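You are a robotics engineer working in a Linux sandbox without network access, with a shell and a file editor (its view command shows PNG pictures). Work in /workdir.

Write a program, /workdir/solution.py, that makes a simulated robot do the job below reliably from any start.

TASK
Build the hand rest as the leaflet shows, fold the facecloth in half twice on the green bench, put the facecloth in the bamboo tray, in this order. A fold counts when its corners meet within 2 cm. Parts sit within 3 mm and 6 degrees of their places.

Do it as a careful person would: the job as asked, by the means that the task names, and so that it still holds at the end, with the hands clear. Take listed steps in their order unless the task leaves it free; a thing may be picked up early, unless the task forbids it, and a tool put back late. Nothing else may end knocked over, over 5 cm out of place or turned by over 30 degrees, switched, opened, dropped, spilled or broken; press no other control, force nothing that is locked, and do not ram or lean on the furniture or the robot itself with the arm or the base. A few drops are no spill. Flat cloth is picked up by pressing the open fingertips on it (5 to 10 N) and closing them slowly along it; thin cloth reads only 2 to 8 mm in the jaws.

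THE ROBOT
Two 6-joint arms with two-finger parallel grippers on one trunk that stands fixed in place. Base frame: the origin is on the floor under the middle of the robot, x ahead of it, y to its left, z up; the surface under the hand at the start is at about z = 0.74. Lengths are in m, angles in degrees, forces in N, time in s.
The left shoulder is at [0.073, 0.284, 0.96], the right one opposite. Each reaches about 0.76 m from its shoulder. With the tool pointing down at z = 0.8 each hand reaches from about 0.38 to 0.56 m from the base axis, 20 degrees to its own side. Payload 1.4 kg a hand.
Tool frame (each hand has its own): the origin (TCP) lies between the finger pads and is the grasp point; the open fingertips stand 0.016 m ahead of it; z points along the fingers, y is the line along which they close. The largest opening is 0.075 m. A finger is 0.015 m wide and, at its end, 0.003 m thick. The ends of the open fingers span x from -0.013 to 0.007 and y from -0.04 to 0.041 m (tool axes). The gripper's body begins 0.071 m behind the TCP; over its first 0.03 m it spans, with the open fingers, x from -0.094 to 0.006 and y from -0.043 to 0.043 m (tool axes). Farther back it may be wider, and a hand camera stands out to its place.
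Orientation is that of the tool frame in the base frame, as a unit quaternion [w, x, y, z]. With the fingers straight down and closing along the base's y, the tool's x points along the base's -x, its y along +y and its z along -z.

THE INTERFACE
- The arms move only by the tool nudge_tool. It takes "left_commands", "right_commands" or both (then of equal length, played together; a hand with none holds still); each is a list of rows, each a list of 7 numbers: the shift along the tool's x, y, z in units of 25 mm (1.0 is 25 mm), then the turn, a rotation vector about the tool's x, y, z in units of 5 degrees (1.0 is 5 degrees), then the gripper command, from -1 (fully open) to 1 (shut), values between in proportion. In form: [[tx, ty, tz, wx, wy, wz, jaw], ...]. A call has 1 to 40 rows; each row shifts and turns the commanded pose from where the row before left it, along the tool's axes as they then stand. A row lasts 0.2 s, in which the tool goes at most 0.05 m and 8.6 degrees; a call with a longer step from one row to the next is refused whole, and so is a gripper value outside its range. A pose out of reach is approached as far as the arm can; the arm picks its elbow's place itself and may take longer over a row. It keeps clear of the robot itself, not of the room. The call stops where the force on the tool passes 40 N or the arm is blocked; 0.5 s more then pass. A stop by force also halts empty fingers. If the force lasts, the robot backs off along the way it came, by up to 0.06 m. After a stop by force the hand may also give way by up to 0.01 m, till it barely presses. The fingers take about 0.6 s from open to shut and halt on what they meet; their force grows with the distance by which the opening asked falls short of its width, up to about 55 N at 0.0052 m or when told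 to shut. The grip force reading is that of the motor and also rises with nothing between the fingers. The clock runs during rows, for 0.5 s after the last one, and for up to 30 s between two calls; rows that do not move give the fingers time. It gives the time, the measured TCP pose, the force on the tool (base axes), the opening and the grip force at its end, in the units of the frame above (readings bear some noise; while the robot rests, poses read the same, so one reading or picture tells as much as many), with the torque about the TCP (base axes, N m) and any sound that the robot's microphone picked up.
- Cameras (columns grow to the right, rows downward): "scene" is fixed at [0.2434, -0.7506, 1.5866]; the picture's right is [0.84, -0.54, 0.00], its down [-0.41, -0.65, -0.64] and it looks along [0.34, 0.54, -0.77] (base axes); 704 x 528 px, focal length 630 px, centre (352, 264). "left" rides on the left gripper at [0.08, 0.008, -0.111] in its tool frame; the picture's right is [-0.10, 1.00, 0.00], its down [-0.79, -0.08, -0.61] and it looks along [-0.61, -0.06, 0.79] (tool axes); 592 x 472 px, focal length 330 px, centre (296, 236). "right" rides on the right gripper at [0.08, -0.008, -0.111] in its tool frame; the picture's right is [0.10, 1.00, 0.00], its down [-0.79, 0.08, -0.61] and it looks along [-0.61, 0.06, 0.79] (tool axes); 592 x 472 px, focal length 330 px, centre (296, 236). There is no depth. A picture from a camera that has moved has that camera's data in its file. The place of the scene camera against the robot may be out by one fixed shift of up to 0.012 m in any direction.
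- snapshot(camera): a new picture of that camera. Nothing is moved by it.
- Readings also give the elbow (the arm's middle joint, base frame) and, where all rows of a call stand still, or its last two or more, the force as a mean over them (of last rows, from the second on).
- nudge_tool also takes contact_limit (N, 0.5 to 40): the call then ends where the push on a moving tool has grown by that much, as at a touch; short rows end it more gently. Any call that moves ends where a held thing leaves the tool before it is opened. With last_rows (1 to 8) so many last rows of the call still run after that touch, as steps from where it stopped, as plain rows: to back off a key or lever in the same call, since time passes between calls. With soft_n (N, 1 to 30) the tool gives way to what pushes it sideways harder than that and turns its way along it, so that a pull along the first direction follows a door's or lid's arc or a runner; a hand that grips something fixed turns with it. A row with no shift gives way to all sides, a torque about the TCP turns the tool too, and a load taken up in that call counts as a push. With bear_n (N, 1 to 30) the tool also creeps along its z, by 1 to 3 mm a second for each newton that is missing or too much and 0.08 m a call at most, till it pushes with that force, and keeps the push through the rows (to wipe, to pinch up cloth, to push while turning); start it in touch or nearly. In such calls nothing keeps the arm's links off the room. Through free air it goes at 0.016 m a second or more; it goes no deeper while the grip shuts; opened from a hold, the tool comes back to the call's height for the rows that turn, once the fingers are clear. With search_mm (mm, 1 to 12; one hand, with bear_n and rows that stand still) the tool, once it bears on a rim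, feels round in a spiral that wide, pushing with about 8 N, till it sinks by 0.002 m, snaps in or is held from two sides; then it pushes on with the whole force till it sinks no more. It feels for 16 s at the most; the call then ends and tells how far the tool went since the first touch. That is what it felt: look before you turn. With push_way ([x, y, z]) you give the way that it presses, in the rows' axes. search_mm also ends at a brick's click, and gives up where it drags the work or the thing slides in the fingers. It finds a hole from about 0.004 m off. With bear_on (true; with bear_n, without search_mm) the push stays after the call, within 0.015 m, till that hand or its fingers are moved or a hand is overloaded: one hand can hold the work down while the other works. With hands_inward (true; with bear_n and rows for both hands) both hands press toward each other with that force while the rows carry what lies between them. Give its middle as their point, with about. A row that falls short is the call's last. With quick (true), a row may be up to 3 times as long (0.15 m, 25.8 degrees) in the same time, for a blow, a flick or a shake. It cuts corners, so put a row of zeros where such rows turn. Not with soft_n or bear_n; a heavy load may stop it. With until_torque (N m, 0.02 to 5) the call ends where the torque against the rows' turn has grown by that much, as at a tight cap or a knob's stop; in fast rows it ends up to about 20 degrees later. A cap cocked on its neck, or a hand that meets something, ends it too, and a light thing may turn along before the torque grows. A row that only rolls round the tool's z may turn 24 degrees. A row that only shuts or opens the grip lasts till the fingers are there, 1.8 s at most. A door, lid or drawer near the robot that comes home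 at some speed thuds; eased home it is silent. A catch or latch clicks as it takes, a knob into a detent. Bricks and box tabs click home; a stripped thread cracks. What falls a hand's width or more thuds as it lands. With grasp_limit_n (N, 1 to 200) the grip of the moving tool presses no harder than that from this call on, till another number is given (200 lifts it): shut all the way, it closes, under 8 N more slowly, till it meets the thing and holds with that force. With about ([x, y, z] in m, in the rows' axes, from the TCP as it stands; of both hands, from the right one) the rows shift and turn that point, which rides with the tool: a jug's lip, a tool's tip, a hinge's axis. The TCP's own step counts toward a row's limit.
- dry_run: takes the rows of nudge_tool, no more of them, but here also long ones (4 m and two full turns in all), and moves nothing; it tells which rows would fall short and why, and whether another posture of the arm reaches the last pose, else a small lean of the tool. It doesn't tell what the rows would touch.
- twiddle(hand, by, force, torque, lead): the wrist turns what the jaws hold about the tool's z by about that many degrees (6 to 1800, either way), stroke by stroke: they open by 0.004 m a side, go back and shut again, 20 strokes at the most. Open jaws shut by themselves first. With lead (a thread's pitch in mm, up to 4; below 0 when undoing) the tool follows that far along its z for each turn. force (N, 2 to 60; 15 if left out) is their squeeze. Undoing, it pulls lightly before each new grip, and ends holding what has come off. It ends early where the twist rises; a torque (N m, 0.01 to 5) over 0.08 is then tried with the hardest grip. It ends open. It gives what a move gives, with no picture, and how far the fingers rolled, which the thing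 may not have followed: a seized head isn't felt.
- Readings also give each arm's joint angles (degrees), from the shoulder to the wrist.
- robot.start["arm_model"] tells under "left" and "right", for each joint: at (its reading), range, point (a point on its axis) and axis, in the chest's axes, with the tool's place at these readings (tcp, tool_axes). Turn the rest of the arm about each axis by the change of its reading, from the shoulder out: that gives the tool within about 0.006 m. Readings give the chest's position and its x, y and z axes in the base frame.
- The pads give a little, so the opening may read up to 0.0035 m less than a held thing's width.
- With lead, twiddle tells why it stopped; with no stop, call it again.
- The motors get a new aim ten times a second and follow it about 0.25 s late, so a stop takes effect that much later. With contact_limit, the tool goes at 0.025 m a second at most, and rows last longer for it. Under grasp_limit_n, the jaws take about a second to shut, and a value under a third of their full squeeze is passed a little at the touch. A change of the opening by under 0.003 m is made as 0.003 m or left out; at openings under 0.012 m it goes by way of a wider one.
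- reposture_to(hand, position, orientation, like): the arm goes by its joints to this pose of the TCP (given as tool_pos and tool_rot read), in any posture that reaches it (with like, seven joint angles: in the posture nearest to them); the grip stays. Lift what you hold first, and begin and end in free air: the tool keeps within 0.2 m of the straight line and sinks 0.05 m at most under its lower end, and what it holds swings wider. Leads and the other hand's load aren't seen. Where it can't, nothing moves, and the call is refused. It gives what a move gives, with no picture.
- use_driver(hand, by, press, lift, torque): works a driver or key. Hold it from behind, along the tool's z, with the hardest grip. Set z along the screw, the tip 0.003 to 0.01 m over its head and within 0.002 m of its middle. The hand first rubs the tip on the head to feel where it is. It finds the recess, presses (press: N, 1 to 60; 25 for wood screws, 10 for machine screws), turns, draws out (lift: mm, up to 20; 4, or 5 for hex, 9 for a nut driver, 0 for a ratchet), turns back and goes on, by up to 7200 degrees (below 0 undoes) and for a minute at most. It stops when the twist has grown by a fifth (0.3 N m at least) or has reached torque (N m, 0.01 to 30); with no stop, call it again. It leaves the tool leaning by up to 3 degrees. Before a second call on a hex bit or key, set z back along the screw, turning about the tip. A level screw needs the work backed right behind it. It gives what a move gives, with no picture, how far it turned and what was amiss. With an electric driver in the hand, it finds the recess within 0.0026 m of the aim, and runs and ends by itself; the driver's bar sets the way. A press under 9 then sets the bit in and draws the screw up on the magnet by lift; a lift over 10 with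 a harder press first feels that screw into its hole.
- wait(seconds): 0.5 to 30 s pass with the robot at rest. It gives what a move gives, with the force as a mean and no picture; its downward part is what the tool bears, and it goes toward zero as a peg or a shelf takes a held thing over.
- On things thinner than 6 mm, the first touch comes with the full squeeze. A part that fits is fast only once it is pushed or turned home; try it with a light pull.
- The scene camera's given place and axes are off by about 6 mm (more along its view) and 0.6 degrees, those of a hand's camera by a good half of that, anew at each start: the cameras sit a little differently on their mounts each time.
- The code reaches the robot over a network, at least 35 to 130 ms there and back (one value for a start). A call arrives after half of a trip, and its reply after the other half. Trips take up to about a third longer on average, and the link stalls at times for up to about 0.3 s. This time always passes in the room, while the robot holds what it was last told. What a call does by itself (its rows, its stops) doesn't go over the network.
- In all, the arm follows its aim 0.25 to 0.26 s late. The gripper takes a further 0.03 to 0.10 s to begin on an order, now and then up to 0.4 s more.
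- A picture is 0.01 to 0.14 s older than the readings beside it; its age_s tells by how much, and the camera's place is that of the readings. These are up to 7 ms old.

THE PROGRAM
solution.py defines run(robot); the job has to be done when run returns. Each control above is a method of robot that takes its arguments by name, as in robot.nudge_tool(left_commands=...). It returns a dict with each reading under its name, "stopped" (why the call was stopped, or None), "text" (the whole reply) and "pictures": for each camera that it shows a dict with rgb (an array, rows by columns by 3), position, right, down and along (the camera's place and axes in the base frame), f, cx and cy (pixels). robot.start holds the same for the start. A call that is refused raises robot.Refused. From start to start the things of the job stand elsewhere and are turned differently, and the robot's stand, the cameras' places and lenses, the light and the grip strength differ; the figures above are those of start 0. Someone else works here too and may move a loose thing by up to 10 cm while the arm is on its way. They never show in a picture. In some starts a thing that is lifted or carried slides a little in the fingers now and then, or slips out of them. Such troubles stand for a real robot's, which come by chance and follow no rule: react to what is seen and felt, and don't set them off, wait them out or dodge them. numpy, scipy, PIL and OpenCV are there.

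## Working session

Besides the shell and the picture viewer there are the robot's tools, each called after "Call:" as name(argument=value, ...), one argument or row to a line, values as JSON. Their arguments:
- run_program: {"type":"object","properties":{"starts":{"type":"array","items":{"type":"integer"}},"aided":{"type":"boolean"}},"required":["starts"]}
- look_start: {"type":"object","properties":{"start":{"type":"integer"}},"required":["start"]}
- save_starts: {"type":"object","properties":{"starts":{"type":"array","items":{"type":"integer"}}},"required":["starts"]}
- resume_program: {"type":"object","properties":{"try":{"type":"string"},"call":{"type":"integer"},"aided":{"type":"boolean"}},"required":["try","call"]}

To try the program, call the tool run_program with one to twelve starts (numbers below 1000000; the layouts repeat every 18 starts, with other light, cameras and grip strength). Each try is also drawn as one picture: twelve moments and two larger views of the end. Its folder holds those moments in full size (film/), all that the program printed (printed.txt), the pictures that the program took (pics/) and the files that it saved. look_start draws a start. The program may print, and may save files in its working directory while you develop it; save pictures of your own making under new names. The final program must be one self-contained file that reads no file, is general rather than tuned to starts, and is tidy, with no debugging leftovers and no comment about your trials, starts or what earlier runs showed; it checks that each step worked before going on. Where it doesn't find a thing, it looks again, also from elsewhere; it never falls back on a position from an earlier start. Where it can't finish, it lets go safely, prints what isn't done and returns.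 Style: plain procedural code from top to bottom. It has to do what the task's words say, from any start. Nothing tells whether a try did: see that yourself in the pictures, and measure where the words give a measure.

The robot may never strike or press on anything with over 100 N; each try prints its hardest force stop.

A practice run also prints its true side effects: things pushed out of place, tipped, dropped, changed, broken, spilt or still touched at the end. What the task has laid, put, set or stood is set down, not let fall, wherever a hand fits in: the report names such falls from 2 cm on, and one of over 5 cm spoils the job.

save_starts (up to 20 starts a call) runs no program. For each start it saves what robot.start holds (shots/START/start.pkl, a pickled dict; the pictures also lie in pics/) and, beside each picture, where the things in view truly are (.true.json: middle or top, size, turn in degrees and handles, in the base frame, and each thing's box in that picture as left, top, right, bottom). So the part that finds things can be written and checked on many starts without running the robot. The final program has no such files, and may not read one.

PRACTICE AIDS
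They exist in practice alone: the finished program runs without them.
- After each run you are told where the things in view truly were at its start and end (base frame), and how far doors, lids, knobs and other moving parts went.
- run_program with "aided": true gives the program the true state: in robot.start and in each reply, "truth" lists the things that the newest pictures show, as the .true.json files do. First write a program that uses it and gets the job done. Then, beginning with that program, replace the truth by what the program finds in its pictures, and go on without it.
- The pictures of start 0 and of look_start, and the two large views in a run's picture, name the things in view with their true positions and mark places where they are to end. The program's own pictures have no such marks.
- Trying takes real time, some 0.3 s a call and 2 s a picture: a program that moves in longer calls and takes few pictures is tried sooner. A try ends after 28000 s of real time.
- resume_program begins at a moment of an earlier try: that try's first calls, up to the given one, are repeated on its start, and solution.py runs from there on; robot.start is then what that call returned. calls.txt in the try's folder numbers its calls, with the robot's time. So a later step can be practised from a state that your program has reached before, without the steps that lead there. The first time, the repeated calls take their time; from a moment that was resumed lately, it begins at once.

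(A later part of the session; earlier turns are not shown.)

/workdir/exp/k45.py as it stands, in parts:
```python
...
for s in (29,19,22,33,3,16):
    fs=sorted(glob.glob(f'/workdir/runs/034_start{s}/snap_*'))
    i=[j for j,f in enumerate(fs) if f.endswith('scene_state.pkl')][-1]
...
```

```bash
cd /workdir && cat src/i_then_fold.py src/j_stow.py src/k_job.py src/z_dev.py
```

```text
# ---------------------------------------------------------------- folding

# A fold has its frame (x ahead, y left) at the corner where the right hand ends. length, across: the held edge; outward: the way
# to the crease; attitudes: each tool's heading, pitch and roll; grips: where the fingertips end, from the corners that they meet.
FOLDS = {1: dict(length=SIDE, across=np.array([1.0, 0, 0]), outward=np.array([0, 1.0, 0]),
                 attitudes=dict(left=(0, 0, -20), right=(0, 0, 30)), grips=dict(left=(-0.014, 0.011, 0.009), right=(0.015, 0.011, 0.009))),
         2: dict(length=SIDE / 2, across=np.array([0, 1.0, 0]), outward=np.array([1.0, 0, 0]),
                 attitudes=dict(left=(-90, 38, 0), right=(90, 33, 0)), grips=dict(left=(0.02, -0.022, 0.016), right=(0.02, 0.022, 0.016)))}
LAY = ((0.005, 0.28), (0.055, 0.255), (0.098, 0.225), (0.155, 0.165), (0.2, 0.105), (0.155, 0.078), (0.105, 0.052))


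def box_of(cloth):
    """The corners of the least rectangle round the cloth, in order."""
    box = cv2.boxPoints(cv2.minAreaRect(cloth["outline"][:, :2].astype(np.float32))).astype(float)
    box = np.column_stack([box, np.full(4, CLOTH_Z)])
    return in_order(box if np.cross(box[1] - box[0], box[2] - box[1])[2] > 0 else box[::-1], 5)


def stops_of(F, fold, out, z, width=None):
    """Each hand's place and attitude with the held edge this far outward and this high."""
    length, yaw = fold["length"], heading_of(F[:3, 0])
    width = width or length - 2 * INSET
    return {hand: (apply(F, (length + SIDES[hand][0] * width) / 2 * fold["across"] + out * fold["outward"] + z * UP), yaw + turned, *tilts)
            for hand, (turned, *tilts) in fold["attitudes"].items()}


def fold_cost(F, count):
    """How awkward it is to make the first or second fold at F, and to pinch the cloth there afterwards."""
    fold, yaw = FOLDS[count], heading_of(F[:3, 0])
    cost = crowding(apply(F, [a * fold["across"] + b * fold["outward"] for a in np.linspace(0, fold["length"], 5) for b in (0, 0.2)]))
    for out, z in ((-0.015, 0.305), (0.195, 0.105), (0.0, 0.01)):
        stops = stops_of(F, fold, out, z)
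        cost += sum(bother(hand, *stop) for hand, stop in stops.items())
        cost += 4000 * max(0, 0.015 - apart({hand: leaning(hand, *stop) for hand, stop in stops.items()}))
    pinches = {1: [("left", (-0.005, 0.13, -0.005), -90, 35, 12), ("right", (0.0, 0.01, -0.005), 90, 30, -12)],
               2: [("right", (0.005, 0.005, -0.005), 135, 0, -17)]}[count]
    return cost + 0.05 * (yaw - 5) ** 2 + 2 * sum(bother(hand, apply(F, p), yaw + turned, *tilts) for hand, p, turned, *tilts in pinches)


def fold_place(count):
    """The best frame for the first or second fold, found in steps of a centimetre and five degrees."""
    known = {}

    def place(x, y, yaw):
        return frame(turn(UP, 5 * yaw), [0.01 * x, 0.01 * y, CLOTH_Z])

    def cost(step):
        if step not in known:
            known[step] = fold_cost(place(*step), count)
        return known[step]
    best = min([(x, y, 1) for x in (30, 33) for y in (-2, 4, 10, 16)], key=cost)
    for _ in range(20):
        best = min([best] + [tuple(best + sign * np.array(d)) for sign in (1, -1) for d in ((1, 0, 0), (0, 1, 0), (0, 0, 1), (1, 1, 0), (0, 1, -1))], key=cost)
    log('strip' if count == 1 else 'packet', np.array(best), round(cost(best)))  #dev
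    return place(*best)


def hang(F, fold, offs):
    """Lift the held edge till the cloth hangs free and swing it to where the fold begins; gives the hands' distance, or None."""
    starts = {hand: tips(here(hand)) - offs[hand] for hand in HANDS}
    line, width = heading_of(starts["left"] - starts["right"]), np.linalg.norm((starts["left"] - starts["right"])[:2])
    ends, paths = stops_of(F, fold, -0.018, 0.305, width), {hand: [] for hand in HANDS}
    for s, t in ((0.02, 0), (0.1, 0), (0.25, 0), (0.6, 0), (0.9, 0), (1, 0.2), (1, 0.4), (1, 0.6), (1, 0.8), (1, 1)):
        p = starts["right"] + (ends["right"][0] - starts["right"]) * [t, t, s]
        across = way(line + t * wrap(heading_of(F[:3, :3] @ fold["across"]) - line))
        for hand, (_, heading, pitch, roll) in ends.items():
            paths[hand].append((p + offs[hand] + width * across * (hand == "left"), facing(hand) + t * wrap(heading - facing(hand)), pitch, t * roll))
    return width if carry(paths, 0.12) else None


def find_marks(marks, reach):
    """Let each hand look for the corner that it is to meet; gives those that were seen."""
    seen = {hand: outermost(look(hand), corner, inward, reach, 0.004) for hand, (corner, inward) in marks.items()}
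    log('  marks', [(None if p is None else mm(p - marks[hand][0])[:2].tolist(), opening(hand)) for hand, p in seen.items()])  #dev
    return {hand: p for hand, p in seen.items() if p is not None}


def land(F, fold, offs, width):
    """Bring the held corners down on the lower ones; False if these are not seen.
    Only the right hand sees its mark to the end; a mark that is not seen is taken to be as far off as the other."""
    across, outward, stops = F[:3, :3] @ fold["across"], F[:3, :3] @ fold["outward"], stops_of(F, fold, 0, 0)
    marks = {hand: (F[:3, 3] + offs[hand] + 0.01 * outward + fold["length"] * across * (hand == "left"), unit(outward - side * across))
             for hand, (side, _) in SIDES.items()}
    sighted = set()
    for back, z, hands, reach in ((0.035, 0.028, HANDS, 0.07), (0.012, 0.012, ["right"], 0.05), (0, 0, ["right"], 0.025)):
        seen = find_marks({hand: marks[hand] for hand in hands}, reach)
        sighted |= set(seen)
        moved = next((p - marks[hand][0] for hand, p in seen.items()), 0)
        marks = {hand: (seen.get(hand, corner + moved * (hand not in sighted)), inward) for hand, (corner, inward) in marks.items()}
        ends = {hand: corner + F[:3, :3] @ fold["grips"][hand] for hand, (corner, _) in marks.items()}
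        if fold["length"] < SIDE:
            ends["left"] += across * (width - (ends["left"] - offs["left"] - ends["right"] + offs["right"]) @ across)
        if back and not carry({hand: [(end + back * outward + z * UP, *stops[hand][1:])] for hand, end in ends.items()}, 0.07):
            return False
        snap('left', 'landing')  #dev
    if "right" not in sighted:
        return False
    for _ in range(2):
        glide({hand: [shifted(S["aim"][hand], end - tips(here(hand)))] for hand, end in ends.items()}, 0.04)
    log('  miss', [(mm(ends[hand] - tips(here(hand))).tolist(), opening(hand)) for hand in ends])  #dev
    cshow('over'); snap('right', 'landing')  #dev
    return True


def fold_over(count, F, offs):
    """Hang the held cloth, lay its lower half out from F and bring the held half back over it; True if it was let go in its place."""
    fold = FOLDS[count]
    cshow('pinched')  #dev
    for _ in range(3):
        width = hang(F, fold, offs)
        if not width:
            break
        cshow('hang')  #dev
        rows = [stops_of(F, fold, out, z, width) for out, z in LAY]
        if not carry({hand: [(stops[hand][0] + offs[hand], *stops[hand][1:]) for stops in rows] for hand in HANDS}, 0.09):
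            break
        cshow('laid')  #dev
        if land(F, fold, offs, width):
            let_go(HANDS, -F[:3, :3] @ fold["outward"])
            return True
        if not all(map(holds_cloth, HANDS)):
            break
    set_down(HANDS)
    return False


def first_fold(cloth):
    """Take the spread cloth by its near corners and fold it into a strip that lies lengthwise ahead; gives where it then lies."""
    corners, F = in_order(four_corners(cloth)), fold_place(1)
    offs = seize_pair(corners, (45, 45, 35), towards=dict.fromkeys(HANDS, axes_of(corners)[1]))
    return apply(F, [SIDE / 2, SIDE / 4, 0]) if offs and fold_over(1, F, offs) else cloth["middle"]


def second_fold(cloth):
    """Take both layers of the strip by its near corners and fold it across; gives where it then lies."""
    corners, F = box_of(cloth), fold_place(2)
    ahead, left = axes_of(corners)
    beside = leaning("left", corners[3] + 0.01 * ahead - 0.03 * left, heading_of(-left), 35)
    offs = seize_pair(corners, (45, 45), HANDS[::-1], beside, dict(left=-left, right=left), leeway=0, grip=GRIPS[2])
    return apply(F, [SIDE / 4, SIDE / 4, 0]) if offs and fold_over(2, F, offs) else cloth["middle"]


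# ---------------------------------------------------------------- the folded cloth into the tray

STOW_PATH = ((-0.125, 0.24), (-0.125, 0.2), (-0.1, 0.165), (-0.06, 0.13), (-0.015, 0.09), (0.035, 0.048), (0.07, 0.018))


def well():
    return tray() @ frame(np.eye(3), [*WELL_MIDDLE, WELL_FLOOR])


def plan_stow(hand, behind):
    """The diagonal of the well along which the hanging cloth is best laid, and the stops on the way.
    behind: degrees from the tool's heading to where the cloth lay."""
    plans = []
    for diagonal in range(45, 360, 90):
        onward = way(heading_of(well()[:3, 0]) + diagonal)
        heading = heading_of(-onward) - behind
        for tip in (0, 12, 24):
            stops = [(well()[:3, 3] + s * onward + z * UP, heading, 0, -np.sign(behind) * tip) for s, z in STOW_PATH]
            poses = [leaning(hand, *stop) for stop in stops[1::2] + stops[-1:]]
            flaps = np.array([p + s * np.cross(UP, onward) - 0.07 * UP for p, *_ in stops[:4] for s in (-0.09, -0.05, 0.05, 0.09)])
            cost = 0.3 * tip + 1500 * max(0, 0.015 - gap_to(flaps, *rest_box()))
            cost += 15 * max(0, 5 - min(slack(hand, T) for T in poses)) + np.degrees(np.arccos(min(1, -poses[-1][2, 2]))) / 2
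            cost += 3 * max(0, *[abs(wrap(heading - heading_of(stop[0] - S["arm"][hand]["base"]))) - 105 for stop in stops])
            poses.append(shifted(poses[-1], 0.02 * onward))
            cost += 3000 * max(0, 0.018 - min(gap_to(apply(T, gripper_points(0.05)), *rest_box()) for T in poses))
            plans.append((cost, onward, stops))
    log('  stow', [round(p[0]) for p in plans])  #dev
    return min(plans, key=lambda plan: plan[0])[1:]


def stow(hand, cloth):
    """Pinch all four layers where the cloth's corners meet, lift it, take it over and lay it out in the well;
    gives where it then lies."""
    corners = box_of(cloth)
    ahead, left = axes_of(corners)
    inward = unit(left + ahead)
    if seize(hand, corners[0], inward, (0, 0), 30, GRIPS[4]) is None:
        return cloth["middle"]
    cshow('pinched'); snap('right', 'held')  #dev
    onward, stops = plan_stow(hand, wrap(heading_of(inward) - facing(hand)))
    start, end, base = tips(here(hand)), stops[0][0], S["arm"][hand]["base"]
    top = start + 0.06 * inward
    top = top - max(0, np.linalg.norm((top - base)[:2]) - 0.48) * unit((top - base) * [1, 1, 0]) + 0.225 * UP
    over_rest = beyond(np.linspace(top, end, 20), *rest_box()).min() < 0.07
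    twists = wrap(facing(hand) - heading_of(top - base)), wrap(stops[0][1] - heading_of(end - base))
    path = [(start + (top - start) * s, facing(hand)) for s in (0.25, 0.5, 0.75, 1.0)]
    for s in np.linspace(0, 1, 7):
        p = top + s * (end - top)
        p[2] = BENCH_Z + 0.32 if over_rest else p[2]
        path.append((p, heading_of(p - base) + twists[0] + s * (twists[1] - twists[0]), 0, s * stops[0][3]))
    carry({hand: path}, 0.1)
    log('  lifted', opening(hand), over_rest); cshow('hang')  #dev
    carry({hand: stops}, 0.07)
    log('  laid', opening(hand), mm(tips(here(hand)) - stops[-1][0])); cshow('laid'); snap('right', 'held')  #dev
    let_go([hand], onward, 0.0, 0.05)
    return well()[:3, 3]


# ---------------------------------------------------------------- the job

def folds_in(cloth):
    """1 if the cloth lies as a neat strip, 2 if as a neat packet, else 0."""
    corners = box_of(cloth)
    short, long = np.sort(np.linalg.norm(corners[:2] - corners[1:3], axis=1))
    log('BOX', mm([short, long]), round(cloth['area'] / (short * long), 2))  #dev
    if 0.13 < short < 0.18 and cloth["area"] > 0.84 * short * long:
        return 2 if long < 0.19 else int(0.275 < long < 0.33)
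    return 0


def in_well(cloth):
    return beyond(cloth["outline"], well(), WELL_SIZE).max() < 0.012


def fold_twice(cloth):
    """Spread the cloth and fold it, step by step as it is then seen to lie; gives the folded cloth."""
    folds = 0
    for _ in range(16):
        cshow('state')  #dev
        where = None if folds else spread_out(cloth)
        if where is None:
            cloth = survey((second_fold if folds else first_fold)(cloth))
            cshow('folded')  #dev
            folds = folds_in(cloth)
            if not folds and S.get('hurry'): break  #dev
        else:
            cloth = survey(where)
        if folds == 2:
            return cloth
    raise Unfinished("the folds did not come out right")


def put_in_tray(hand, cloth):
    for _ in range(4):
        park(other(hand))
        overview(hand)
        cloth = survey(stow(hand, cloth))
        cshow('stowed'); log('OUT', mm([beyond(cloth["outline"], well(), WELL_SIZE).max()]))  #dev
        if folds_in(cloth) != 2:
            raise Unfinished("the facecloth fell open")
        if in_well(cloth):
            return
    raise Unfinished("the facecloth does not lie in the well")


def clear_hands():
    """Set down whatever is held and take both hands out of the way."""
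    set_down([hand for hand in HANDS if S["jaw"][hand] == 0 and 0.001 < opening(hand) < 0.015])
    for hand in HANDS:
        if S["jaw"][hand] == 0 and opening(hand) > 0.015:
            move(hand, shifted(S["aim"][hand], (BENCH_Z - tips(here(hand))[2]) * UP), speed=0.025, contact_limit=6)
            set_jaws(hand, min(opening(hand) + 0.014, MAX_OPENING), 3)
            rise(hand, 0.06)
        park(hand)


def run(robot):
    begin(robot)
    dev_begin(robot); S['hurry'] = True  #dev
    start_filter(robot.start)
    S.update(loose=[], built={}, bamboo={}, bench=0, cloth=None, pulls=0)
    to_do = ["build the hand rest", "fold the facecloth twice", "put the facecloth in the tray"]
    try:
        view = find_tray(robot.start)
        hand = view["hand"]
        note_parts(view)
        note_bench(chart(view))
        build_hand_rest(hand)
        to_do.pop(0)
        park(hand)
        meet_tray(other(hand))
        cloth = fold_twice(survey())
        to_do.pop(0)
        put_in_tray(hand, cloth)
        to_do.pop(0)
    except (Unfinished, robot.Refused) as reason:
        print("Not done: %s (%s)." % (", ".join(to_do), reason))
        log('FAILED', reason)  #dev
    except Exception:  #dev
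        import traceback; log('FAILED', traceback.format_exc()[-700:])  #dev
    clear_hands()
    cshow('end')  #dev


# ---------------------------------------------------------------- dev only
import pickle, time, os
np.set_printoptions(precision=4, suppress=True, linewidth=200)
NAME = {'leg': 'brass leg', 'bridge': 'walnut bridge', 'cushion': 'wrist cushion'}

def truth(name, key='centre'):
    return [t for t in S.get('truth') or [] if t['name'] == NAME.get(name, name) and key in t]

def tframe(t): return frame(turn(UP, t['yaw']), t['centre'])

def log(*a):
    with open('log.txt', 'a') as f: print(f"[{S['now']['t']:6.1f}]", *a, file=f)

def slim(r): return {k: v for k, v in r.items() if k not in ('pictures', 'truth', 'arm_model')}

class Spy:
    def __init__(self, robot):
        self.r = robot; self.Refused = robot.Refused; self.start = robot.start; self.n = 0
        if 'arm_model' not in self.start:
            self.start = dict(self.start, arm_model=pickle.load(open('/workdir/shots/0/start.pkl', 'rb'))['arm_model'])
    def snapshot(self, camera):
        r = self.r.snapshot(camera=camera); self.n += 1
        if 'truth' in r: S['truth'] = r['truth']
        import inspect as _inspect
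        tag = S.pop('tag', None) or [f.function for f in _inspect.stack(0)[1:] if f.function not in ('look', 'snap', '<listcomp>', '<dictcomp>')][0]
        keep = {k: S[k] for k in S if k not in ('robot', 'now', 'truth', 'arm', 'views')}
        p = dict(r['pictures'][camera]); p['rgb'] = np.asarray(p['rgb'], np.uint8)
        pickle.dump(dict(pic=p, cam=camera, tag=tag, truth=r.get('truth'), now=slim(S['now']), S=keep), open(f'snap_{self.n:03d}_{camera}_{tag}.pkl', 'wb'))
        return r
    def __getattr__(self, name):
        def call(**kw):
            r = getattr(self.r, name)(**kw)
            with open('calls.pkl', 'ab') as f: pickle.dump(dict(name=name, kw=kw, reply=slim(r), aim=dict(S['aim'])), f)
            return r
        return call

def snap(cam, tag=''):
    S['tag'] = tag
    return S['robot'].snapshot(camera=cam)['pictures'][cam]

def dev_begin(robot):
    spy = Spy(robot); begin(spy); S['truth'] = robot.start.get('truth')

def show(tag, hand):
    r = S['now']
    D = inverse(S['aim'][hand]) @ pose(hand)
    log(f"{tag:10s} {hand[0]} p={here(hand)[:3,3] if 'x' in S else pose(hand)[:3,3]} err={((pose(hand)[:3,3]-S['aim'][hand][:3,3])*1000).round(1)} rot={np.degrees(rotvec(D[:3,:3])).round(1)} F={r[hand+'_contact_force']} open={r[hand+'_opening']} ff={r[hand+'_finger_force']} stop={r['stopped']}")

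def mm(x): return (np.array(x) * [1000, 1000, 1000, 57.3, 57.3, 57.3][:len(x)]).round(1)

def in_tray(kind):
    t = truth('bamboo tray')
    if not t: return []
    T = tframe(t[0])
    return [(mm(apply(inverse(T), p['centre'])).tolist(), round(wrap(p['yaw'] - t[0]['yaw'], 180)), p.get('tilt')) for p in truth(kind)]

def off_truth(kind, T):
    t = truth('bamboo tray')
    if not t or not truth(kind): return ''
    mine = apply(inverse(tray()), T[:3, 3])
    return 'err ' + str(mm(min((mine - apply(inverse(tframe(t[0])), p['centre']) for p in truth(kind)), key=np.linalg.norm)))

def cloth():
    t = truth('facecloth')
    return t[0] if t else None

def cshow(tag, cam='scene'):
    if not S.get('truth'): return
    snap(cam, tag); c = cloth()
    if c:
        C = np.array(c['own_corners'])
        log('TRUTH', tag, 'open', c.get('lies_open'), 'top', c.get('top_z'), (C * 1000).round().astype(int).tolist(), 'sides', (np.linalg.norm(C - np.roll(C, -1, 0), axis=1) * 1000).round().astype(int).tolist(), {k: v for k, v in c.items() if k not in ('name', 'box', 'corners', 'centre', 'top_z', 'own_corners', 'lies_open')} or '')
    return c

def prepare(robot):
    dev_begin(robot); start_filter(S['robot'].start)
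    S.update(loose=[], built={}, bamboo={}, bench=0, cloth=None)
    view = find_tray(S['robot'].start); note_parts(view); first = view['hand']
    note_bench(chart(view))
    park(first)
    meet_tray(other(first))
    return first

def log_cut(reply):
    import re
    why = re.findall(r'\(row \d+: ([^)]*)\)', reply['text'])[:1] or str(reply['stopped'])[:90]
    if 'force on the tool changed' not in str(why) and S.get('cut') != str(why)[:25] + str(int(reply['t'] / 8)):
        S['cut'] = str(why)[:25] + str(int(reply['t'] / 8)); log('  cut short:', why)

def revive(robot, folder, t=None):
    import glob
    dev_begin(robot)
    rs = [pickle.load(open(f, 'rb')) for f in sorted(glob.glob('/workdir/runs/' + folder + '/snap_*'))]
    r = [r for r in rs if r['now']['t'] <= S['now']['t'] + 0.3][-1]
    S.update(r['S']); S['truth'] = r['truth']

def vlog(*a):
    if S.get('verbose'): log(*a)

def next_params():
    L = open('/workdir/exp/queue.txt').read().splitlines()
    open('/workdir/exp/queue.txt', 'w').write('\n'.join(L[1:]))
    P = eval('dict(' + L[0] + ')'); revive(P.pop('robot', None) or S['pending'], P['src']); log('PARAMS', L[0])
    return P

def box_log(c):
    log('BOX', mm(np.linalg.norm(box_of(c) - np.roll(box_of(c), 1, 0), axis=1)[:2]), round(c['area'], 4))
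```

```bash
cd /workdir && diff src_v20/i_handle.py src/i_handle.py; cat src_v20/j_stow.py
```

```text
14c14
< SIDES = dict(left=(1, 3, 2), right=(-1, 0, 1))
---
> SIDES = dict(left=(1, 3), right=(-1, 0))
74,108d73
< def plan_drag(F):
<     """Cost and length of the best pull toward the robot for a strip that lies at F, so that its far end is within easy reach."""
<     yaw, best = heading_of(F[:3, 0]), (np.inf, 0.0)
<     for drag in np.arange(0, 0.151, 0.015):
<         far = F @ frame(np.eye(3), [SIDE - drag, 0, 0])
<         cost = 2500 * drag ** 2 + bother("right", apply(far, [-0.015, INSET, 0.016]), yaw + 90, 30)
<         if cost < best[0]:
<             cost += bother("right", apply(far, [0.02, INSET, 0.04]), yaw + 90, 30) + bother("right", far[:3, 3], yaw + 45, 0, 17)
<             best = min(best, (cost + bother("left", apply(far, [-0.015, SIDE / 2 - INSET, 0.016]), yaw - 90, 30), drag))
<     return best
< 
< 
< def strip_place():
<     """Where the once folded cloth is to lie, lengthwise ahead of the robot: the frame of its near right corner."""
<     known = {}
< 
<     def place(x, y, yaw):
<         return frame(turn(UP, 5 * yaw), [0.01 * x, 0.01 * y, CLOTH_Z])
< 
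<     def cost(step):
<         if step not in known:
<             F, yaw = place(*step), 5 * step[2]
<             stops = [("left", (0.28, -0.011, 0.305), 0, 0, -20), ("left", (0.28, 0.01, 0.01), 0, 0, -20), ("left", (-0.002, 0.135, -0.005), -90, 30, 12),
<                      ("right", (0.02, 0.195, 0.105), 0, 0, 30), ("right", (0.02, -0.01, 0.01), 0, 0, 30), ("right", (-0.002, 0.01, -0.005), 90, 30, -12)]
<             known[step] = crowding(apply(F, [(a, b, 0) for a in np.linspace(0, SIDE, 5) for b in (0, 0.2)])) + 0.05 * (yaw - 10) ** 2
<             gap = apart({hand: leaning(hand, apply(F, [a, 0.15, 0.15]), yaw, 0, roll) for hand, a, roll in (("left", 0.28, -20), ("right", 0.02, 30))})
<             known[step] += 4000 * max(0, 0.018 - gap) + plan_drag(F)[0] + sum(bother(hand, apply(F, p), yaw + turned, *tilts) for hand, p, turned, *tilts in stops)
<         return known[step]
<     best = min([(x, y, 1) for x in (29, 34) for y in (-2, 4, 10, 16)], key=cost)
<     for _ in range(20):
<         best = min([best] + [tuple(best + sign * np.array(d)) for sign in (1, -1) for d in ((1, 0, 0), (0, 1, 0), (0, 0, 1), (1, 1, 0), (0, 1, -1))], key=cost)
<     log('strip', best, round(cost(best)), 'drag', np.round(plan_drag(place(*best)), 3))  #dev
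<     return place(*best)
< 
< 
285c250
<     places, cost = S["squares"]
---
>     places, cost = squares()
297c262
< def seize(hand, corner, inward, swings, leeway=10, grip=GRIPS[1], **options):
---
> def seize(hand, corner, inward, swings, leeway=10, grip=GRIPS[1], beside=None, toward=None):
299c264,265
<     Gives where this hand saw the corner, or None if it holds nothing."""
---
>     Gives by how much this hand saw it off the given place, or None if it holds nothing."""
>     off = np.zeros(3)
302,303c268,272
<         cost, T = plan_pinch(hand, corner, inward, swing, leeway, tried, **options)
<         seen = outermost(hover(hand, T), corner, inward) if cost < 200 else corner
---
> 
>         def plan():
>             return plan_pinch(hand, corner + off, inward, swing, leeway, tried, None if beside is None else shifted(beside, off), toward)
>         cost, T = plan()
>         seen = outermost(hover(hand, T), corner + off, inward) if cost < 200 else None
307,310c276,278
<         T, corner = shifted(T, seen - corner), seen
<         gap = apart({hand: T, other(hand): here(other(hand))})
<         if cost >= 200 or min(room_for(shifted(T, 0.017 * UP), grip["width"]), gap) < 0.008 or slack(hand, T) < 3:
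<             cost, T = plan_pinch(hand, corner, inward, swing, leeway, tried, **options)
---
>         T, off = shifted(T, seen - corner - off), seen - corner
>         if room_for(shifted(T, 0.017 * UP), grip["width"]) < 0.008 or slack(hand, T) < 3:
>             cost, T = plan()
314c282
<                 return seen
---
>                 return off
359,360c327,329
< def seize_pair(corners, swings, **options):
<     """Pinch both near corners; gives where each hand saw its own, or None with both hands empty."""
---
> def seize_pair(corners, swings, order=HANDS, beside=None, towards=None, **options):
>     """Pinch both near corners; gives by how much each hand saw its own off its place, or None with both hands empty.
>     beside: where the second hand is going to be; towards: the side that each tool is to face."""
362,370c331,339
<     seen, beside = {}, plan_pair(corners)[1]
<     park("right")
<     for hand, (side, near, _) in SIDES.items():
<         seen[hand] = seize(hand, corners[near], unit(ahead - side * left), side * np.array(swings), beside=beside, **options)
<         beside = here(hand)
<         if seen[hand] is None:
<             let_go(list(seen)[:-1], -ahead, 0.0)
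<             return None
<     return seen
---
>     offs, beside = {}, plan_pair(corners)[1] if beside is None else beside
>     park(order[1])
>     for hand in order:
>         side, near = SIDES[hand]
>         off = seize(hand, corners[near], unit(ahead - side * left), side * np.array(swings), beside=beside, toward=towards and towards[hand], **options)
>         if off is None:
>             return let_go(list(offs), -ahead, 0.0)
>         offs[hand], beside = off, shifted(here(hand), -off)
>     return offs
375,376c344,345
<     seen = seize_pair(corners, (45, 0, -45))
<     if not seen:
---
>     offs = seize_pair(corners, (45, 0, -45))
>     if not offs:
381c350
<     for hand, (side, near, _) in SIDES.items():
---
>     for hand, (side, _) in SIDES.items():
383c352
<         middle = square.mean(0) + side * width / 2 * left + (seen[hand] - corners[near]) * [0.5, 0.5, 0]
---
>         middle = square.mean(0) + side * width / 2 * left + offs[hand] / 2
434,528d402
< 
< 
< def find_marks(marks, reach):
<     """Let each hand look for the corner that it is to meet; gives those that were seen."""
<     seen = {hand: outermost(look(hand), corner, inward, reach, 0.004) for hand, (corner, inward) in marks.items()}
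<     log('  marks', [(None if p is None else mm(p - marks[hand][0])[:2].tolist(), opening(hand)) for hand, p in seen.items()])  #dev
<     return {hand: p for hand, p in seen.items() if p is not None}
< 
< 
< def land(marks, aim, attitudes, onward):
<     """Bring the held corners down on their marks and let the held edge fall onward; aim gives the fingertips' places for the marks.
<     Only the right hand sees its mark to the end; a mark that is not seen is taken to be as far off as the other."""
<     sighted = set()
<     for back, z, hands, reach in ((0.035, 0.028, HANDS, 0.07), (0.012, 0.012, ["right"], 0.05), (0, 0, ["right"], 0.025)):
<         seen = find_marks({hand: marks[hand] for hand in hands}, reach)
<         sighted |= set(seen)
<         moved = next((p - marks[hand][0] for hand, p in seen.items()), 0)
<         marks = {hand: (seen.get(hand, corner + moved * (hand not in sighted)), inward) for hand, (corner, inward) in marks.items()}
<         ends = aim({hand: corner for hand, (corner, _) in marks.items()})
<         if back and not carry({hand: [(end - back * onward + z * UP, *attitudes[hand])] for hand, end in ends.items()}, 0.07):
<             return set_down(HANDS)
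<         snap('left', 'landing')  #dev
<     for _ in range(2):
<         glide({hand: [shifted(S["aim"][hand], end - tips(here(hand)))] for hand, end in ends.items()}, 0.04)
<     log('  miss', [(mm(ends[hand] - tips(here(hand))).tolist(), opening(hand)) for hand in ends])  #dev
<     cshow('over'); snap('right', 'landing')  #dev
<     let_go(HANDS, onward)
< 
< 
< def first_fold(cloth, F):
<     """Hang the cloth by its near corners, swing it a quarter round, lay half of it out to the left and fold the rest back.
<     F: the frame of the corner where the right hand is to end."""
<     corners = in_order(four_corners(cloth))
<     ahead, left, yaw = F[:3, 0], F[:3, 1], heading_of(F[:3, 0])
<     if not seize_pair(corners, (45, 45, 35), toward=axes_of(corners)[1]):
<         return
<     cshow('pinched')  #dev
<     starts, rolls = {hand: tips(here(hand)) for hand in HANDS}, dict(left=-20, right=30)
<     line, width = heading_of(starts["left"] - starts["right"]), np.linalg.norm(starts["left"] - starts["right"])
<     along = dict(left=(SIDE + width) / 2, right=(SIDE - width) / 2)
<     top = apply(F, [along["right"], -0.018, 0.305])
<     swing = {hand: [] for hand in HANDS}
<     for s, t in [(0.02, 0), (0.1, 0), (0.25, 0), (0.6, 0), (0.9, 0), (1, 0.2), (1, 0.4), (1, 0.6), (1, 0.8), (1, 1)]:
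<         p, heading = starts["right"] + (top - starts["right"]) * [t, t, s], line + t * wrap(yaw - line)
<         for hand in HANDS:
<             swing[hand].append((p + width * way(heading) * (hand == "left"), heading + (1 - t) * wrap(facing(hand) - line), 0, t * rolls[hand]))
<     attitudes = {hand: (yaw, 0, rolls[hand]) for hand in HANDS}
<     lay = {hand: [(apply(F, [along[hand], b, z]), *attitudes[hand]) for b, z in
<                   ((0.005, 0.28), (0.055, 0.255), (0.098, 0.225), (0.155, 0.165), (0.2, 0.105), (0.155, 0.078), (0.105, 0.052))] for hand in HANDS}
<     if not carry(swing, 0.12):
<         return set_down(HANDS)
<     cshow('hang')  #dev
<     if not carry(lay, 0.09):
<         return set_down(HANDS)
<     cshow('laid')  #dev
<     marks = dict(left=(apply(F, [SIDE, 0.01, 0]), unit(left - ahead)), right=(apply(F, [0, 0.01, 0]), unit(left + ahead)))
<     grips = dict(left=(-0.009, 0.012, 0.009), right=(0.021, 0.009, 0.009))
<     land(marks, lambda seen: {hand: seen[hand] + F[:3, :3] @ grips[hand] for hand in HANDS}, attitudes, -left)
< 
< 
< def box_of(cloth):
<     """The corners of the least rectangle round the cloth, in order."""
<     box = cv2.boxPoints(cv2.minAreaRect(cloth["outline"][:, :2].astype(np.float32))).astype(float)
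<     box = np.column_stack([box, np.full(4, CLOTH_Z)])
<     return in_order(box if np.cross(box[1] - box[0], box[2] - box[1])[2] > 0 else box[::-1], 5)
< 
< 
< def second_fold(cloth):
<     """Pinch both layers at the two near corners of the strip, draw it nearer and take them over onto the far ones."""
<     corners = box_of(cloth)
<     ahead, left = axes_of(corners)
<     drag = plan_drag(frame(turn(UP, heading_of(ahead)), corners[0]))[1]
<     park("left")
<     beside, attitudes = leaning("left", corners[3] + INSET * (ahead - left), heading_of(-left), 30), {}
<     for hand in ("right", "left"):
<         side, near, _ = SIDES[hand]
<         if seize(hand, corners[near], unit(ahead - side * left), [side * 45] * 2, 0, GRIPS[2], beside=beside, toward=-side * left) is None:
<             return let_go(list(attitudes), -ahead, 0.0)
<         beside = here(hand)
<         attitudes[hand] = heading_of(-side * left), np.degrees(np.arcsin(-side * beside[:3, 2] @ left))
<     cshow('pinched')  #dev
<     starts = {hand: tips(here(hand)) * [1, 1, 0] + CLOTH_Z * UP for hand in HANDS}
<     length = (corners[1] - starts["right"]) @ ahead - drag
<     lift = [(0, 0.04 + 0.3 * drag), (0, 0.055 + drag)] if drag else [(0.01, 0.025), (0.05, 0.06)]
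<     arc = lift + [(max(length - 0.17, 0), 0.07 + 0.4 * drag), (length - 0.125, 0.065), (length - 0.085, 0.04)]
<     log('  drag', drag, length, [round(a[1]) for a in attitudes.values()])  #dev
<     if not carry({hand: [(starts[hand] + s * ahead + z * UP, *attitudes[hand]) for s, z in arc] for hand in HANDS}, 0.08):
<         return set_down(HANDS)
<     cshow('laid')  #dev
< 
<     def aim(seen):
<         end = seen["right"] + 0.016 * UP - 0.014 * ahead + 0.016 * left
<         skew = np.clip((seen["left"] - seen["right"]) @ ahead, -0.015, 0.015)
<         return dict(right=end, left=end + left * ((starts["left"] - starts["right"]) @ left) + skew * ahead)
<     land({hand: (corners[far] - drag * ahead, -unit(ahead + side * left)) for hand, (side, _, far) in SIDES.items()}, aim, attitudes, ahead)


# ---------------------------------------------------------------- the folded cloth into the tray

STOW_PATH = ((-0.125, 0.24), (-0.125, 0.2), (-0.1, 0.165), (-0.06, 0.13), (-0.015, 0.09), (0.035, 0.048), (0.07, 0.018))


def well():
    return tray() @ frame(np.eye(3), [*WELL_MIDDLE, WELL_FLOOR])


def plan_stow(hand, behind):
    """The diagonal of the well along which the hanging cloth is best laid, and the stops on the way.
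    behind: degrees from the tool's heading to where the cloth lay."""
    plans = []
    for diagonal in S.get("diagonals") or range(45, 360, 90):
        onward = way(heading_of(well()[:3, 0]) + diagonal)
        heading = heading_of(-onward) - behind
        for tip in (0, 12, 24):
            stops = [(well()[:3, 3] + s * onward + z * UP, heading, 0, -np.sign(behind) * tip) for s, z in STOW_PATH]
            poses = [leaning(hand, *stop) for stop in stops[1::2] + stops[-1:]]
            flaps = np.array([p + s * np.cross(UP, onward) - 0.07 * UP for p, *_ in stops[:4] for s in (-0.09, -0.05, 0.05, 0.09)])
            cost = 0.3 * tip + 1500 * max(0, 0.015 - gap_to(flaps, *rest_box()))
            cost += 15 * max(0, 5 - min(slack(hand, T) for T in poses)) + np.degrees(np.arccos(min(1, -poses[-1][2, 2]))) / 2
            cost += 3 * max(0, *[abs(wrap(heading - heading_of(stop[0] - S["arm"][hand]["base"]))) - 105 for stop in stops])
            poses.append(shifted(poses[-1], 0.02 * onward))
            cost += 3000 * max(0, 0.018 - min(gap_to(apply(T, gripper_points(0.05)), *rest_box()) for T in poses))
            plans.append((cost, onward, stops))
    log('  stow', [round(p[0]) for p in plans])  #dev
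    return min(plans, key=lambda plan: plan[0])[1:]


def stow(hand, cloth):
    """Pinch all four layers where the cloth's corners meet, lift it, take it over and lay it out in the well."""
    corners = box_of(cloth)
    ahead, left = axes_of(corners)
    inward = unit(left - ahead)
    if seize(hand, corners[1], inward, (0, 0), 30, GRIPS[4]) is None:
        return
    cshow('pinched'); snap('right', 'held')  #dev
    onward, stops = plan_stow(hand, wrap(heading_of(inward) - facing(hand)))
    start, end, base = tips(here(hand)), stops[0][0], S["arm"][hand]["base"]
    top = start + 0.06 * inward
    top = top - max(0, np.linalg.norm((top - base)[:2]) - 0.48) * unit((top - base) * [1, 1, 0]) + 0.225 * UP
    over_rest = beyond(np.linspace(top, end, 20), *rest_box()).min() < 0.07
    twists = wrap(facing(hand) - heading_of(top - base)), wrap(stops[0][1] - heading_of(end - base))
    path = [(start + (top - start) * s, facing(hand)) for s in (0.25, 0.5, 0.75, 1.0)]
    for s in np.linspace(0, 1, 7):
        p = top + s * (end - top)
        p[2] = BENCH_Z + 0.32 if over_rest else p[2]
        path.append((p, heading_of(p - base) + twists[0] + s * (twists[1] - twists[0]), 0, s * stops[0][3]))
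    carry({hand: path}, 0.1)
    log('  lifted', opening(hand), over_rest); cshow('hang')  #dev
    carry({hand: stops}, 0.07)
    log('  laid', opening(hand), mm(tips(here(hand)) - stops[-1][0])); cshow('laid'); snap('right', 'held')  #dev
    let_go([hand], onward, *S.get('release', (0.0, 0.05)))
```

```bash
cd /workdir && cat exp/f2.py && ls runs | tr '\n' ' ' | fold -w 200 | tail -12 && python3 exp/f2.py 034 $(ls runs | grep ^034_ | sed 's/034_start//' | tr '\n' ' ') -v | cut -c1-220
```

```text
# corner offsets at each TRUTH line from the first fold on: f2.py run starts
import re,sys,ast,numpy as np,itertools
for s in sys.argv[2].split(','):
    txt=open(f'/workdir/runs/{sys.argv[1]}_start{s}/log.txt').read()
    k=txt.find('] strip')
    if k<0: print(s,'no fold'); continue
    L=[(m.group(1),np.array(ast.literal_eval(m.group(2)),float)) for m in re.finditer(r'TRUTH (\w+) open \S+ top \S+ (\[\[.*?\]\])',txt[k:])]
    out=[]; o=None; f=lambda v:'(%d,%d,%d)'%tuple(v)
    for tag,C in L:
        if tag=='opened': continue
        D=np.linalg.norm(C[:,None,:2]-C[:,:2],axis=2)
        if tag=='state': o=None; out.append('|'); continue
        if o is None and tag=='hang':
            near=np.argsort(C[:,0]); n=sorted(near[:2],key=lambda i:C[i,2]); fa=sorted(near[2:],key=lambda i:C[i,2]); o=[n[0],n[1],fa[0],fa[1]]; R=None
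            out.append('hang z %d %d'%(C[o[0],2]-740,C[o[2],2]-740)); continue
        if o is None: continue
        C=C[o]
        if R is None:
            a=C[2]-C[0]; a[2]=0; w=np.linalg.norm(a); a/=w; R=np.array([a,np.cross([0,0,1],a),[0,0,1]]); out.append('w%d yaw%d z%d,%d'%(w,np.degrees(np.arctan2(a[1],a[0])),C[0,2]-743,C[2,2]-743)); continue
        C=C@R.T
        if D.max()>230:
            if tag!='over': out.append(tag[:4]+' N'+f(C[1]-C[0])+' F'+f(C[3]-C[2]))
        elif tag in ('laid','touch','hang') and out[-1][:4] not in ('pinc','hang','touc') or D.max()>60 and tag=='laid': out.append('laid N'+f(C[1]-C[0])+' F'+f(C[3]-C[2]))
        elif tag not in ('touch',): out.append(tag[:4]+' '+(f(C[3]-C[2])+f(C[1]-C[2])+f(C[0]-C[2]) if tag in('folded','over') or '-v' in sys.argv else '')+' [%d]'%D.max())
    print(s,'; '.join(out))
002_start0 003_start0 003_start13 003_start4 003_start7 004_start14 005_start10 005_start14 006_start1 006_start10 006_start13 006_start16 006_start5 006_start8 007_start0 007_start10 007_start7 008_s
tart1 008_start12 008_start13 008_start14 008_start15 008_start16 008_start17 008_start2 008_start3 008_start5 008_start6 008_start8 009_start18 009_start19 009_start20 009_start22 009_start23 009_sta
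rt24 009_start25 009_start27 009_start28 009_start29 009_start30 009_start33 010_start5 011_start17 011_start18 011_start19 011_start22 011_start23 011_start24 011_start25 011_start27 011_start28 011_
start29 011_start30 011_start33 012_start0 012_start11 012_start12 012_start13 012_start15 012_start17 013_start0 013_start11 013_start12 013_start13 013_start15 013_start5 014_start11 015_start1 015_
start13 015_start14 015_start3 015_start4 015_start6 015_start7 015_start9 016_start10 016_start13 016_start16 016_start3 016_start4 016_start6 017_start10 017_start13 017_start16 017_start3 017_start
4 017_start6 018_start1 018_start10 018_start3 018_start4 018_start6 019_start11 019_start13 019_start3 019_start4 019_start6 020_start3 021_start3 022_start3 023_start3 024_start3 025_start3 026_star
t0 026_start13 026_start14 026_start15 026_start16 026_start2 026_start3 026_start5 026_start6 026_start7 026_start8 026_start9 027_start0 028_start0 029_start0 030_start0 031_start0 031_start1 031_st
art13 031_start15 031_start2 031_start3 031_start4 031_start5 031_start6 031_start7 031_start8 031_start9 032_start0 032_start12 032_start14 032_start16 032_start19 032_start2 032_start22 032_start23 
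032_start29 032_start3 032_start33 032_start8 033_start19 034_start0 034_start12 034_start14 034_start16 034_start19 034_start2 034_start22 034_start23 034_start29 034_start3 034_start33 034_start8 03
5_start36 035_start37 035_start38 035_start39 035_start40 035_start41 035_start44 035_start47 035_start48 035_start50 035_start51 035_start52 0 hang z 20 36; w293 yaw4 z1,10; fold N(6,5,6) F(3,0,6); pinc N(-3,6,17) F(0,0,6); laid N(0,5,17) F(-1,0,6); over (-2,0,10)(-32,6,29)(-33,0,11) [33]; fold (-2,-1,6)(-4,8,22)(-25,-5,15) [26]; pinc (0,-2,8)(2,0,16)(-14,-15
```

```bash
cd /workdir && python3 exp/f2.py 034 0,2,3,8,12,14,16,19,22,23,29,33 -v | cut -c1-420; python3 exp/f2.py 032 0,2,3,8,12,14,16,19,22,23,29,33 -v | cut -c1-330
```

```text
0 hang z 20 36; w293 yaw4 z1,10; fold N(6,5,6) F(3,0,6); pinc N(-3,6,17) F(0,0,6); laid N(0,5,17) F(-1,0,6); over (-2,0,10)(-32,6,29)(-33,0,11) [33]; fold (-2,-1,6)(-4,8,22)(-25,-5,15) [26]; pinc (0,-2,8)(2,0,16)(-14,-15,24) [23]; hang (0,0,9)(6,5,13)(-8,-8,31) [20]; laid (2,1,9)(7,7,12)(-6,-3,33) [17]; stow (0,1,7)(0,2,17)(-21,-13,15) [25]; pinc (1,0,12)(1,2,15)(-11,-9,21) [17]; hang (0,2,12)(-1,5,15)(-15,-5,19) [17
2 hang z 43 40; w295 yaw3 z1,10; fold N(12,-10,19) F(6,3,6); fold N(3,-10,14) F(6,2,6)
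3 hang z 24 31; w297 yaw8 z0,8; fold N(5,0,6) F(2,1,5); pinc N(-1,-2,13) F(2,1,6); laid N(0,-2,13) F(2,1,6); over (1,1,6)(-27,-3,39)(-28,0,25) [29]; fold (1,1,5)(4,-5,16)(-13,-14,16) [21]; stow (1,1,5)(4,-5,16)(-13,-14,16) [21]; stow (1,1,5)(4,-5,16)(-13,-14,16) [21]; stow (1,1,5)(4,-5,16)(-13,-14,16) [21]
8 hang z 27 29; w294 yaw0 z2,7; fold N(11,4,6) F(7,4,5); pinc N(-2,1,13) F(5,2,5); laid N(0,1,13) F(5,2,5); over (4,0,7)(-24,1,33)(-24,0,20) [29]; fold (5,2,6)(9,7,27)(-11,-14,22) [30]; pinc (6,4,4)(18,8,23)(1,-5,29) [22]; hang (6,5,4)(19,11,22)(2,-2,31) [22]; laid (6,5,2)(21,15,17)(4,5,30) [26]; stow (5,7,4)(14,9,12)(-3,-10,14) [26]; pinc (0,12,-4)(12,17,19)(-5,-6,19) [29]; hang (2,14,-4)(12,18,21)(-6,-3,27) [29]; l
12 hang z 30 31; w293 yaw4 z8,0; fold N(11,-5,-1) F(7,1,11); pinc N(1,-5,6) F(8,2,12); laid N(2,-4,6) F(7,1,10); over (7,2,7)(-42,-29,27)(-43,-23,21) [59]; fold (7,3,8)(2,-16,8)(-24,-33,18) [48]; pinc (6,-2,8)(-12,-10,5)(-20,-38,19) [44]; hang (-132,-19,11)(-192,85,232)(-151,-16,17) [210]; laid N(123,4,5) F(-132,-16,16); stow (-132,-17,14)(-10,-17,0)(-153,-10,8) [153]; stow (-132,-12,14)(-19,-5,4)(-151,-5,9) [151]; p
14 hang z 40 30; w291 yaw3 z2,4; fold N(11,-7,18) F(2,0,17); fold N(2,-8,21) F(4,0,16)
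16 hang z 41 38; w292 yaw-3 z4,9; fold N(13,-8,18) F(7,-2,9); fold N(4,-9,11) F(7,-2,8)
19 hang z 31 26; w296 yaw2 z0,1; fold N(4,0,6) F(5,0,11); pinc N(-3,-2,19) F(1,-1,7); laid N(0,-3,19) F(1,-1,7); over (1,-1,6)(-19,5,46)(-18,10,27) [23]; fold (2,0,6)(21,7,14)(-4,-4,18) [28]; pinc (1,0,5)(14,5,23)(-5,-11,27) [26]; hang (1,0,6)(14,5,24)(-4,-11,27) [25]; laid (2,0,6)(15,11,21)(-4,-2,29) [24]; stow (3,2,9)(10,8,22)(-12,-5,20) [26]; pinc (5,3,6)(13,10,20)(0,-5,24) [21]; hang (4,4,6)(12,13,19)(-1,0,25) [1
22 hang z 34 33; w294 yaw4 z2,9; fold N(2,-5,5) F(1,-3,7); pinc N(-1,-3,0) F(-1,-2,6); laid N(0,-3,1) F(-1,-3,7); over (0,-3,6)(-48,-15,14)(-47,-11,13) [50]; fold (0,-3,6)(-22,-19,24)(-31,-21,21) [38]; pinc (0,0,17)(-24,-16,25)(-25,-25,34) [36]; hang (1,0,17)(-22,-17,28)(-28,-24,37) [39]; laid (3,4,16)(-19,-10,32)(-20,-16,44) [31]; stow (3,1,10)(-15,-25,16)(-30,-29,11) [46]; pinc (5,0,6)(-28,-4,31)(-39,-11,38) [47]; 
23 hang z 18 67; w294 yaw9 z0,2; fold N(-2,3,7) F(-3,-23,16); pinc N(0,2,6) F(-9,-24,16); laid N(0,1,7) F(-13,-24,15); over (-4,-25,16)(-71,7,36)(-72,5,29) [75]; fold (-5,-25,19)(-41,0,15)(-62,0,21) [63]; stow (-5,-25,19)(-41,0,15)(-62,0,21) [63]; stow (-5,-25,19)(-41,0,15)(-62,0,21) [63]; stow (-5,-25,19)(-41,0,15)(-62,0,21) [63]
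29 hang z 38 28; w293 yaw6 z0,2; fold N(7,-6,18) F(5,0,6); fold N(-3,-6,12) F(-1,0,6)
33 hang z 27 53; w290 yaw10 z0,12; fold N(11,-6,5) F(0,-2,9); pinc N(-2,-10,7) F(0,-3,9); laid N(2,-9,14) F(0,-2,9); over (1,-1,8)(-72,-39,21)(-74,-29,8) [83]; fold (0,-2,8)(-40,-49,-2)(-59,-48,1) [76]; stow (0,-1,6)(-45,-48,0)(-65,-48,0) [81]; stow (0,-1,6)(-45,-48,0)(-65,-48,0) [81]; stow (0,-1,6)(-45,-48,0)(-65,-48,0) [81]
0 no fold
2 hang z 38 30; w293 yaw2 z3,10; fold N(9,-3,14) F(5,0,7)
3 
8 hang z 52 30; w294 yaw-4 z0,12; fold N(11,-16,12) F(6,-4,8)
12 hang z 20 64; w293 yaw8 z9,1; fold N(9,0,4) F(3,9,20)
14 hang z 31 42; w294 yaw8 z4,8; fold N(7,-2,11) F(2,-2,9)
16 hang z 30 35; w295 yaw-1 z1,3; fold N(8,-5,4) F(4,3,5)
19 hang z 47 27; w293 yaw5 z0,2; fold N(22,-21,14) F(8,0,6)
22 hang z 26 72; w296 yaw10 z0,0; fold N(5,-7,7) F(-2,-25,11)
23 hang z 30 31; w294 yaw0 z0,0; fold N(3,-39,11) F(4,-37,22)
29 no fold
33 hang z 40 61; w292 yaw8 z3,3; fold N(-7,54,31) F(-12,45,10)
```

```bash
cd /workdir && cat exp/v15.py exp/v16.py; ls runs/034_start0 | grep snap | tr '\n' ' '; ls runs/034_start0 | grep -v snap
```

```text
# pictures after the k-th scene_<tag> snap: v15.py run starts tag:k cam_tag[:n],... [half]
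exec(open('/workdir/dev.py').read())
ims=[];labels=[]; tags=sys.argv[4].split(','); H=int(sys.argv[5]) if len(sys.argv)>5 else 0; Z=int(os.environ.get('Z',400))
for s in sys.argv[2].split(','):
    fs=sorted(glob.glob(f'/workdir/runs/{sys.argv[1]}_start{s}/snap_*'))
    name,_,k=sys.argv[3].partition(':'); i=[j for j,f in enumerate(fs) if f.endswith('scene_'+name+'.pkl')]
    if len(i)<=int(k or 0): continue
    fs=fs[i[int(k or 0)]:]
    for tag in tags:
        name,_,k=tag.partition(':'); m=[f for f in fs if f.endswith('_'+name+'.pkl')]
        try: f=m[int(k or 0)]
        except IndexError: ims.append(np.zeros((10,10,3),np.uint8)); labels.append(''); continue
        r,v=recall(f); im=v['rgb'].copy(); c=things(r,'facecloth')
        if c:
            u=project(v,np.array(c[0]['own_corners']))
            if H:
                m=np.median(u,0) if r['cam']!='scene' else project(v,np.array([c[0]['centre']]))[0]; h=H if r['cam']!='scene' else 70
                im=cv2.resize(cv2.getRectSubPix(im,(2*h,2*h),tuple(map(float,m))),(Z,Z),interpolation=cv2.INTER_CUBIC); u=(u-m)*Z/2/h+Z/2
            if os.environ.get('DOTS','1')=='1':
              for p in u: cv2.circle(im,tuple(np.clip(p,-9999,9999).round().astype(int).tolist()),2,(0,0,255),-1)
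        ims.append(im); labels.append(f'{s} {tag}')
sheet(ims,'/workdir/pics/a.png',int(os.environ.get('COLS',len(tags))),float(os.environ.get('SC',1)),labels)
# upright crops of the right camera round the fingers: v16.py run starts aftertag:k tag:n,...
exec(open('/workdir/dev.py').read())
ims=[];labels=[]; tags=sys.argv[4].split(',')
for s in sys.argv[2].split(','):
    fs=sorted(glob.glob(f'/workdir/runs/{sys.argv[1]}_start{s}/snap_*'))
    name,_,k=sys.argv[3].partition(':'); i=[j for j,f in enumerate(fs) if f.endswith('scene_'+name+'.pkl')]
    if len(i)<=int(k or 0): continue
    fs=fs[i[int(k or 0)]:]
    for tag in tags:
        name,_,k=tag.partition(':'); m=[f for f in fs if f.endswith('_'+name+'.pkl')]
        try: f=m[int(k or 0)]
        except IndexError: ims.append(np.zeros((10,10,3),np.uint8)); labels.append(''); continue
        r,v=recall(f); im=cv2.resize(v['rgb'],None,fx=1.5,fy=1.5,interpolation=cv2.INTER_CUBIC); c=things(r,'facecloth')
        if c:
            for p in project(v,np.array(c[0]['own_corners'])): cv2.circle(im,tuple(np.clip(1.5*p,-9999,9999).round().astype(int).tolist()),2,(0,0,255),-1)
        ims.append(np.ascontiguousarray(im[60:420,40:860][::-1,::-1])); labels.append(f'{s} {tag}')
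sheet(ims,'/workdir/pics/a.png',int(os.environ.get('COLS',2)),float(os.environ.get('SC',1)),labels)
snap_001_right_locate_tray.pkl snap_002_left_meet_tray.pkl snap_003_left_meet_tray.pkl snap_004_scene_survey.pkl snap_005_left_survey.pkl snap_006_scene_state.pkl snap_007_left_survey.pkl snap_008_left_survey.pkl snap_009_scene_state.pkl snap_010_left_survey.pkl snap_011_left_survey.pkl snap_012_scene_state.pkl snap_013_left_survey.pkl snap_014_left_survey.pkl snap_015_left_survey.pkl snap_016_scene_state.pkl snap_017_left_hover.pkl snap_018_right_hover.pkl snap_019_scene_opened.pkl snap_020_right_survey.pkl snap_021_right_survey.pkl snap_022_scene_state.pkl snap_023_left_hover.pkl snap_024_right_hover.pkl snap_025_scene_opened.pkl snap_026_right_survey.pkl snap_027_right_survey.pkl snap_028_scene_state.pkl snap_029_left_hover.pkl snap_030_right_hover.pkl snap_031_scene_pinched.pkl snap_032_scene_hang.pkl snap_033_scene_laid.pkl snap_034_left_find_marks.pkl snap_035_right_find_marks.pkl snap_036_left_landing.pkl snap_037_right_find_marks.pkl snap_038_left_landing.pkl snap_039_right_find_marks.pkl snap_040_left_landing.pkl snap_041_scene_over.pkl snap_042_right_landing.pkl snap_043_scene_opened.pkl snap_044_scene_folded.pkl snap_045_left_survey.pkl snap_046_left_survey.pkl snap_047_right_hover.pkl snap_048_left_hover.pkl snap_049_scene_pinched.pkl snap_050_scene_laid.pkl snap_051_left_find_marks.pkl snap_052_right_find_marks.pkl snap_053_left_landing.pkl snap_054_right_find_marks.pkl snap_055_left_landing.pkl snap_056_right_find_marks.pkl snap_057_left_landing.pkl snap_058_scene_over.pkl snap_059_right_landing.pkl snap_060_scene_opened.pkl snap_061_scene_folded.pkl snap_062_left_survey.pkl snap_063_right_hover.pkl snap_064_scene_pinched.pkl snap_065_right_held.pkl snap_066_scene_hang.pkl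 snap_067_scene_laid.pkl snap_068_right_held.pkl snap_069_scene_opened.pkl snap_070_scene_stowed.pkl snap_071_left_survey.pkl snap_072_right_hover.pkl snap_073_scene_pinched.pkl snap_074_right_held.pkl snap_075_scene_hang.pkl snap_076_scene_laid.pkl snap_077_right_held.pkl snap_078_scene_opened.pkl snap_079_scene_stowed.pkl snap_080_left_survey.pkl snap_081_right_hover.pkl snap_082_scene_pinched.pkl snap_083_right_held.pkl snap_084_scene_hang.pkl snap_085_scene_laid.pkl snap_086_right_held.pkl snap_087_scene_opened.pkl snap_088_scene_stowed.pkl snap_089_left_survey.pkl calls.pkl
calls.txt
film
film.png
log.txt
pics
printed.txt
solution.py
```

```bash
cd /workdir && rm -f pics/a.png && COLS=3 Z=520 python3 exp/v15.py 034 0,3,8 folded:1 right_hover:0,left_survey:0,scene_folded:0 130 && echo ok
```

```text
ok
```

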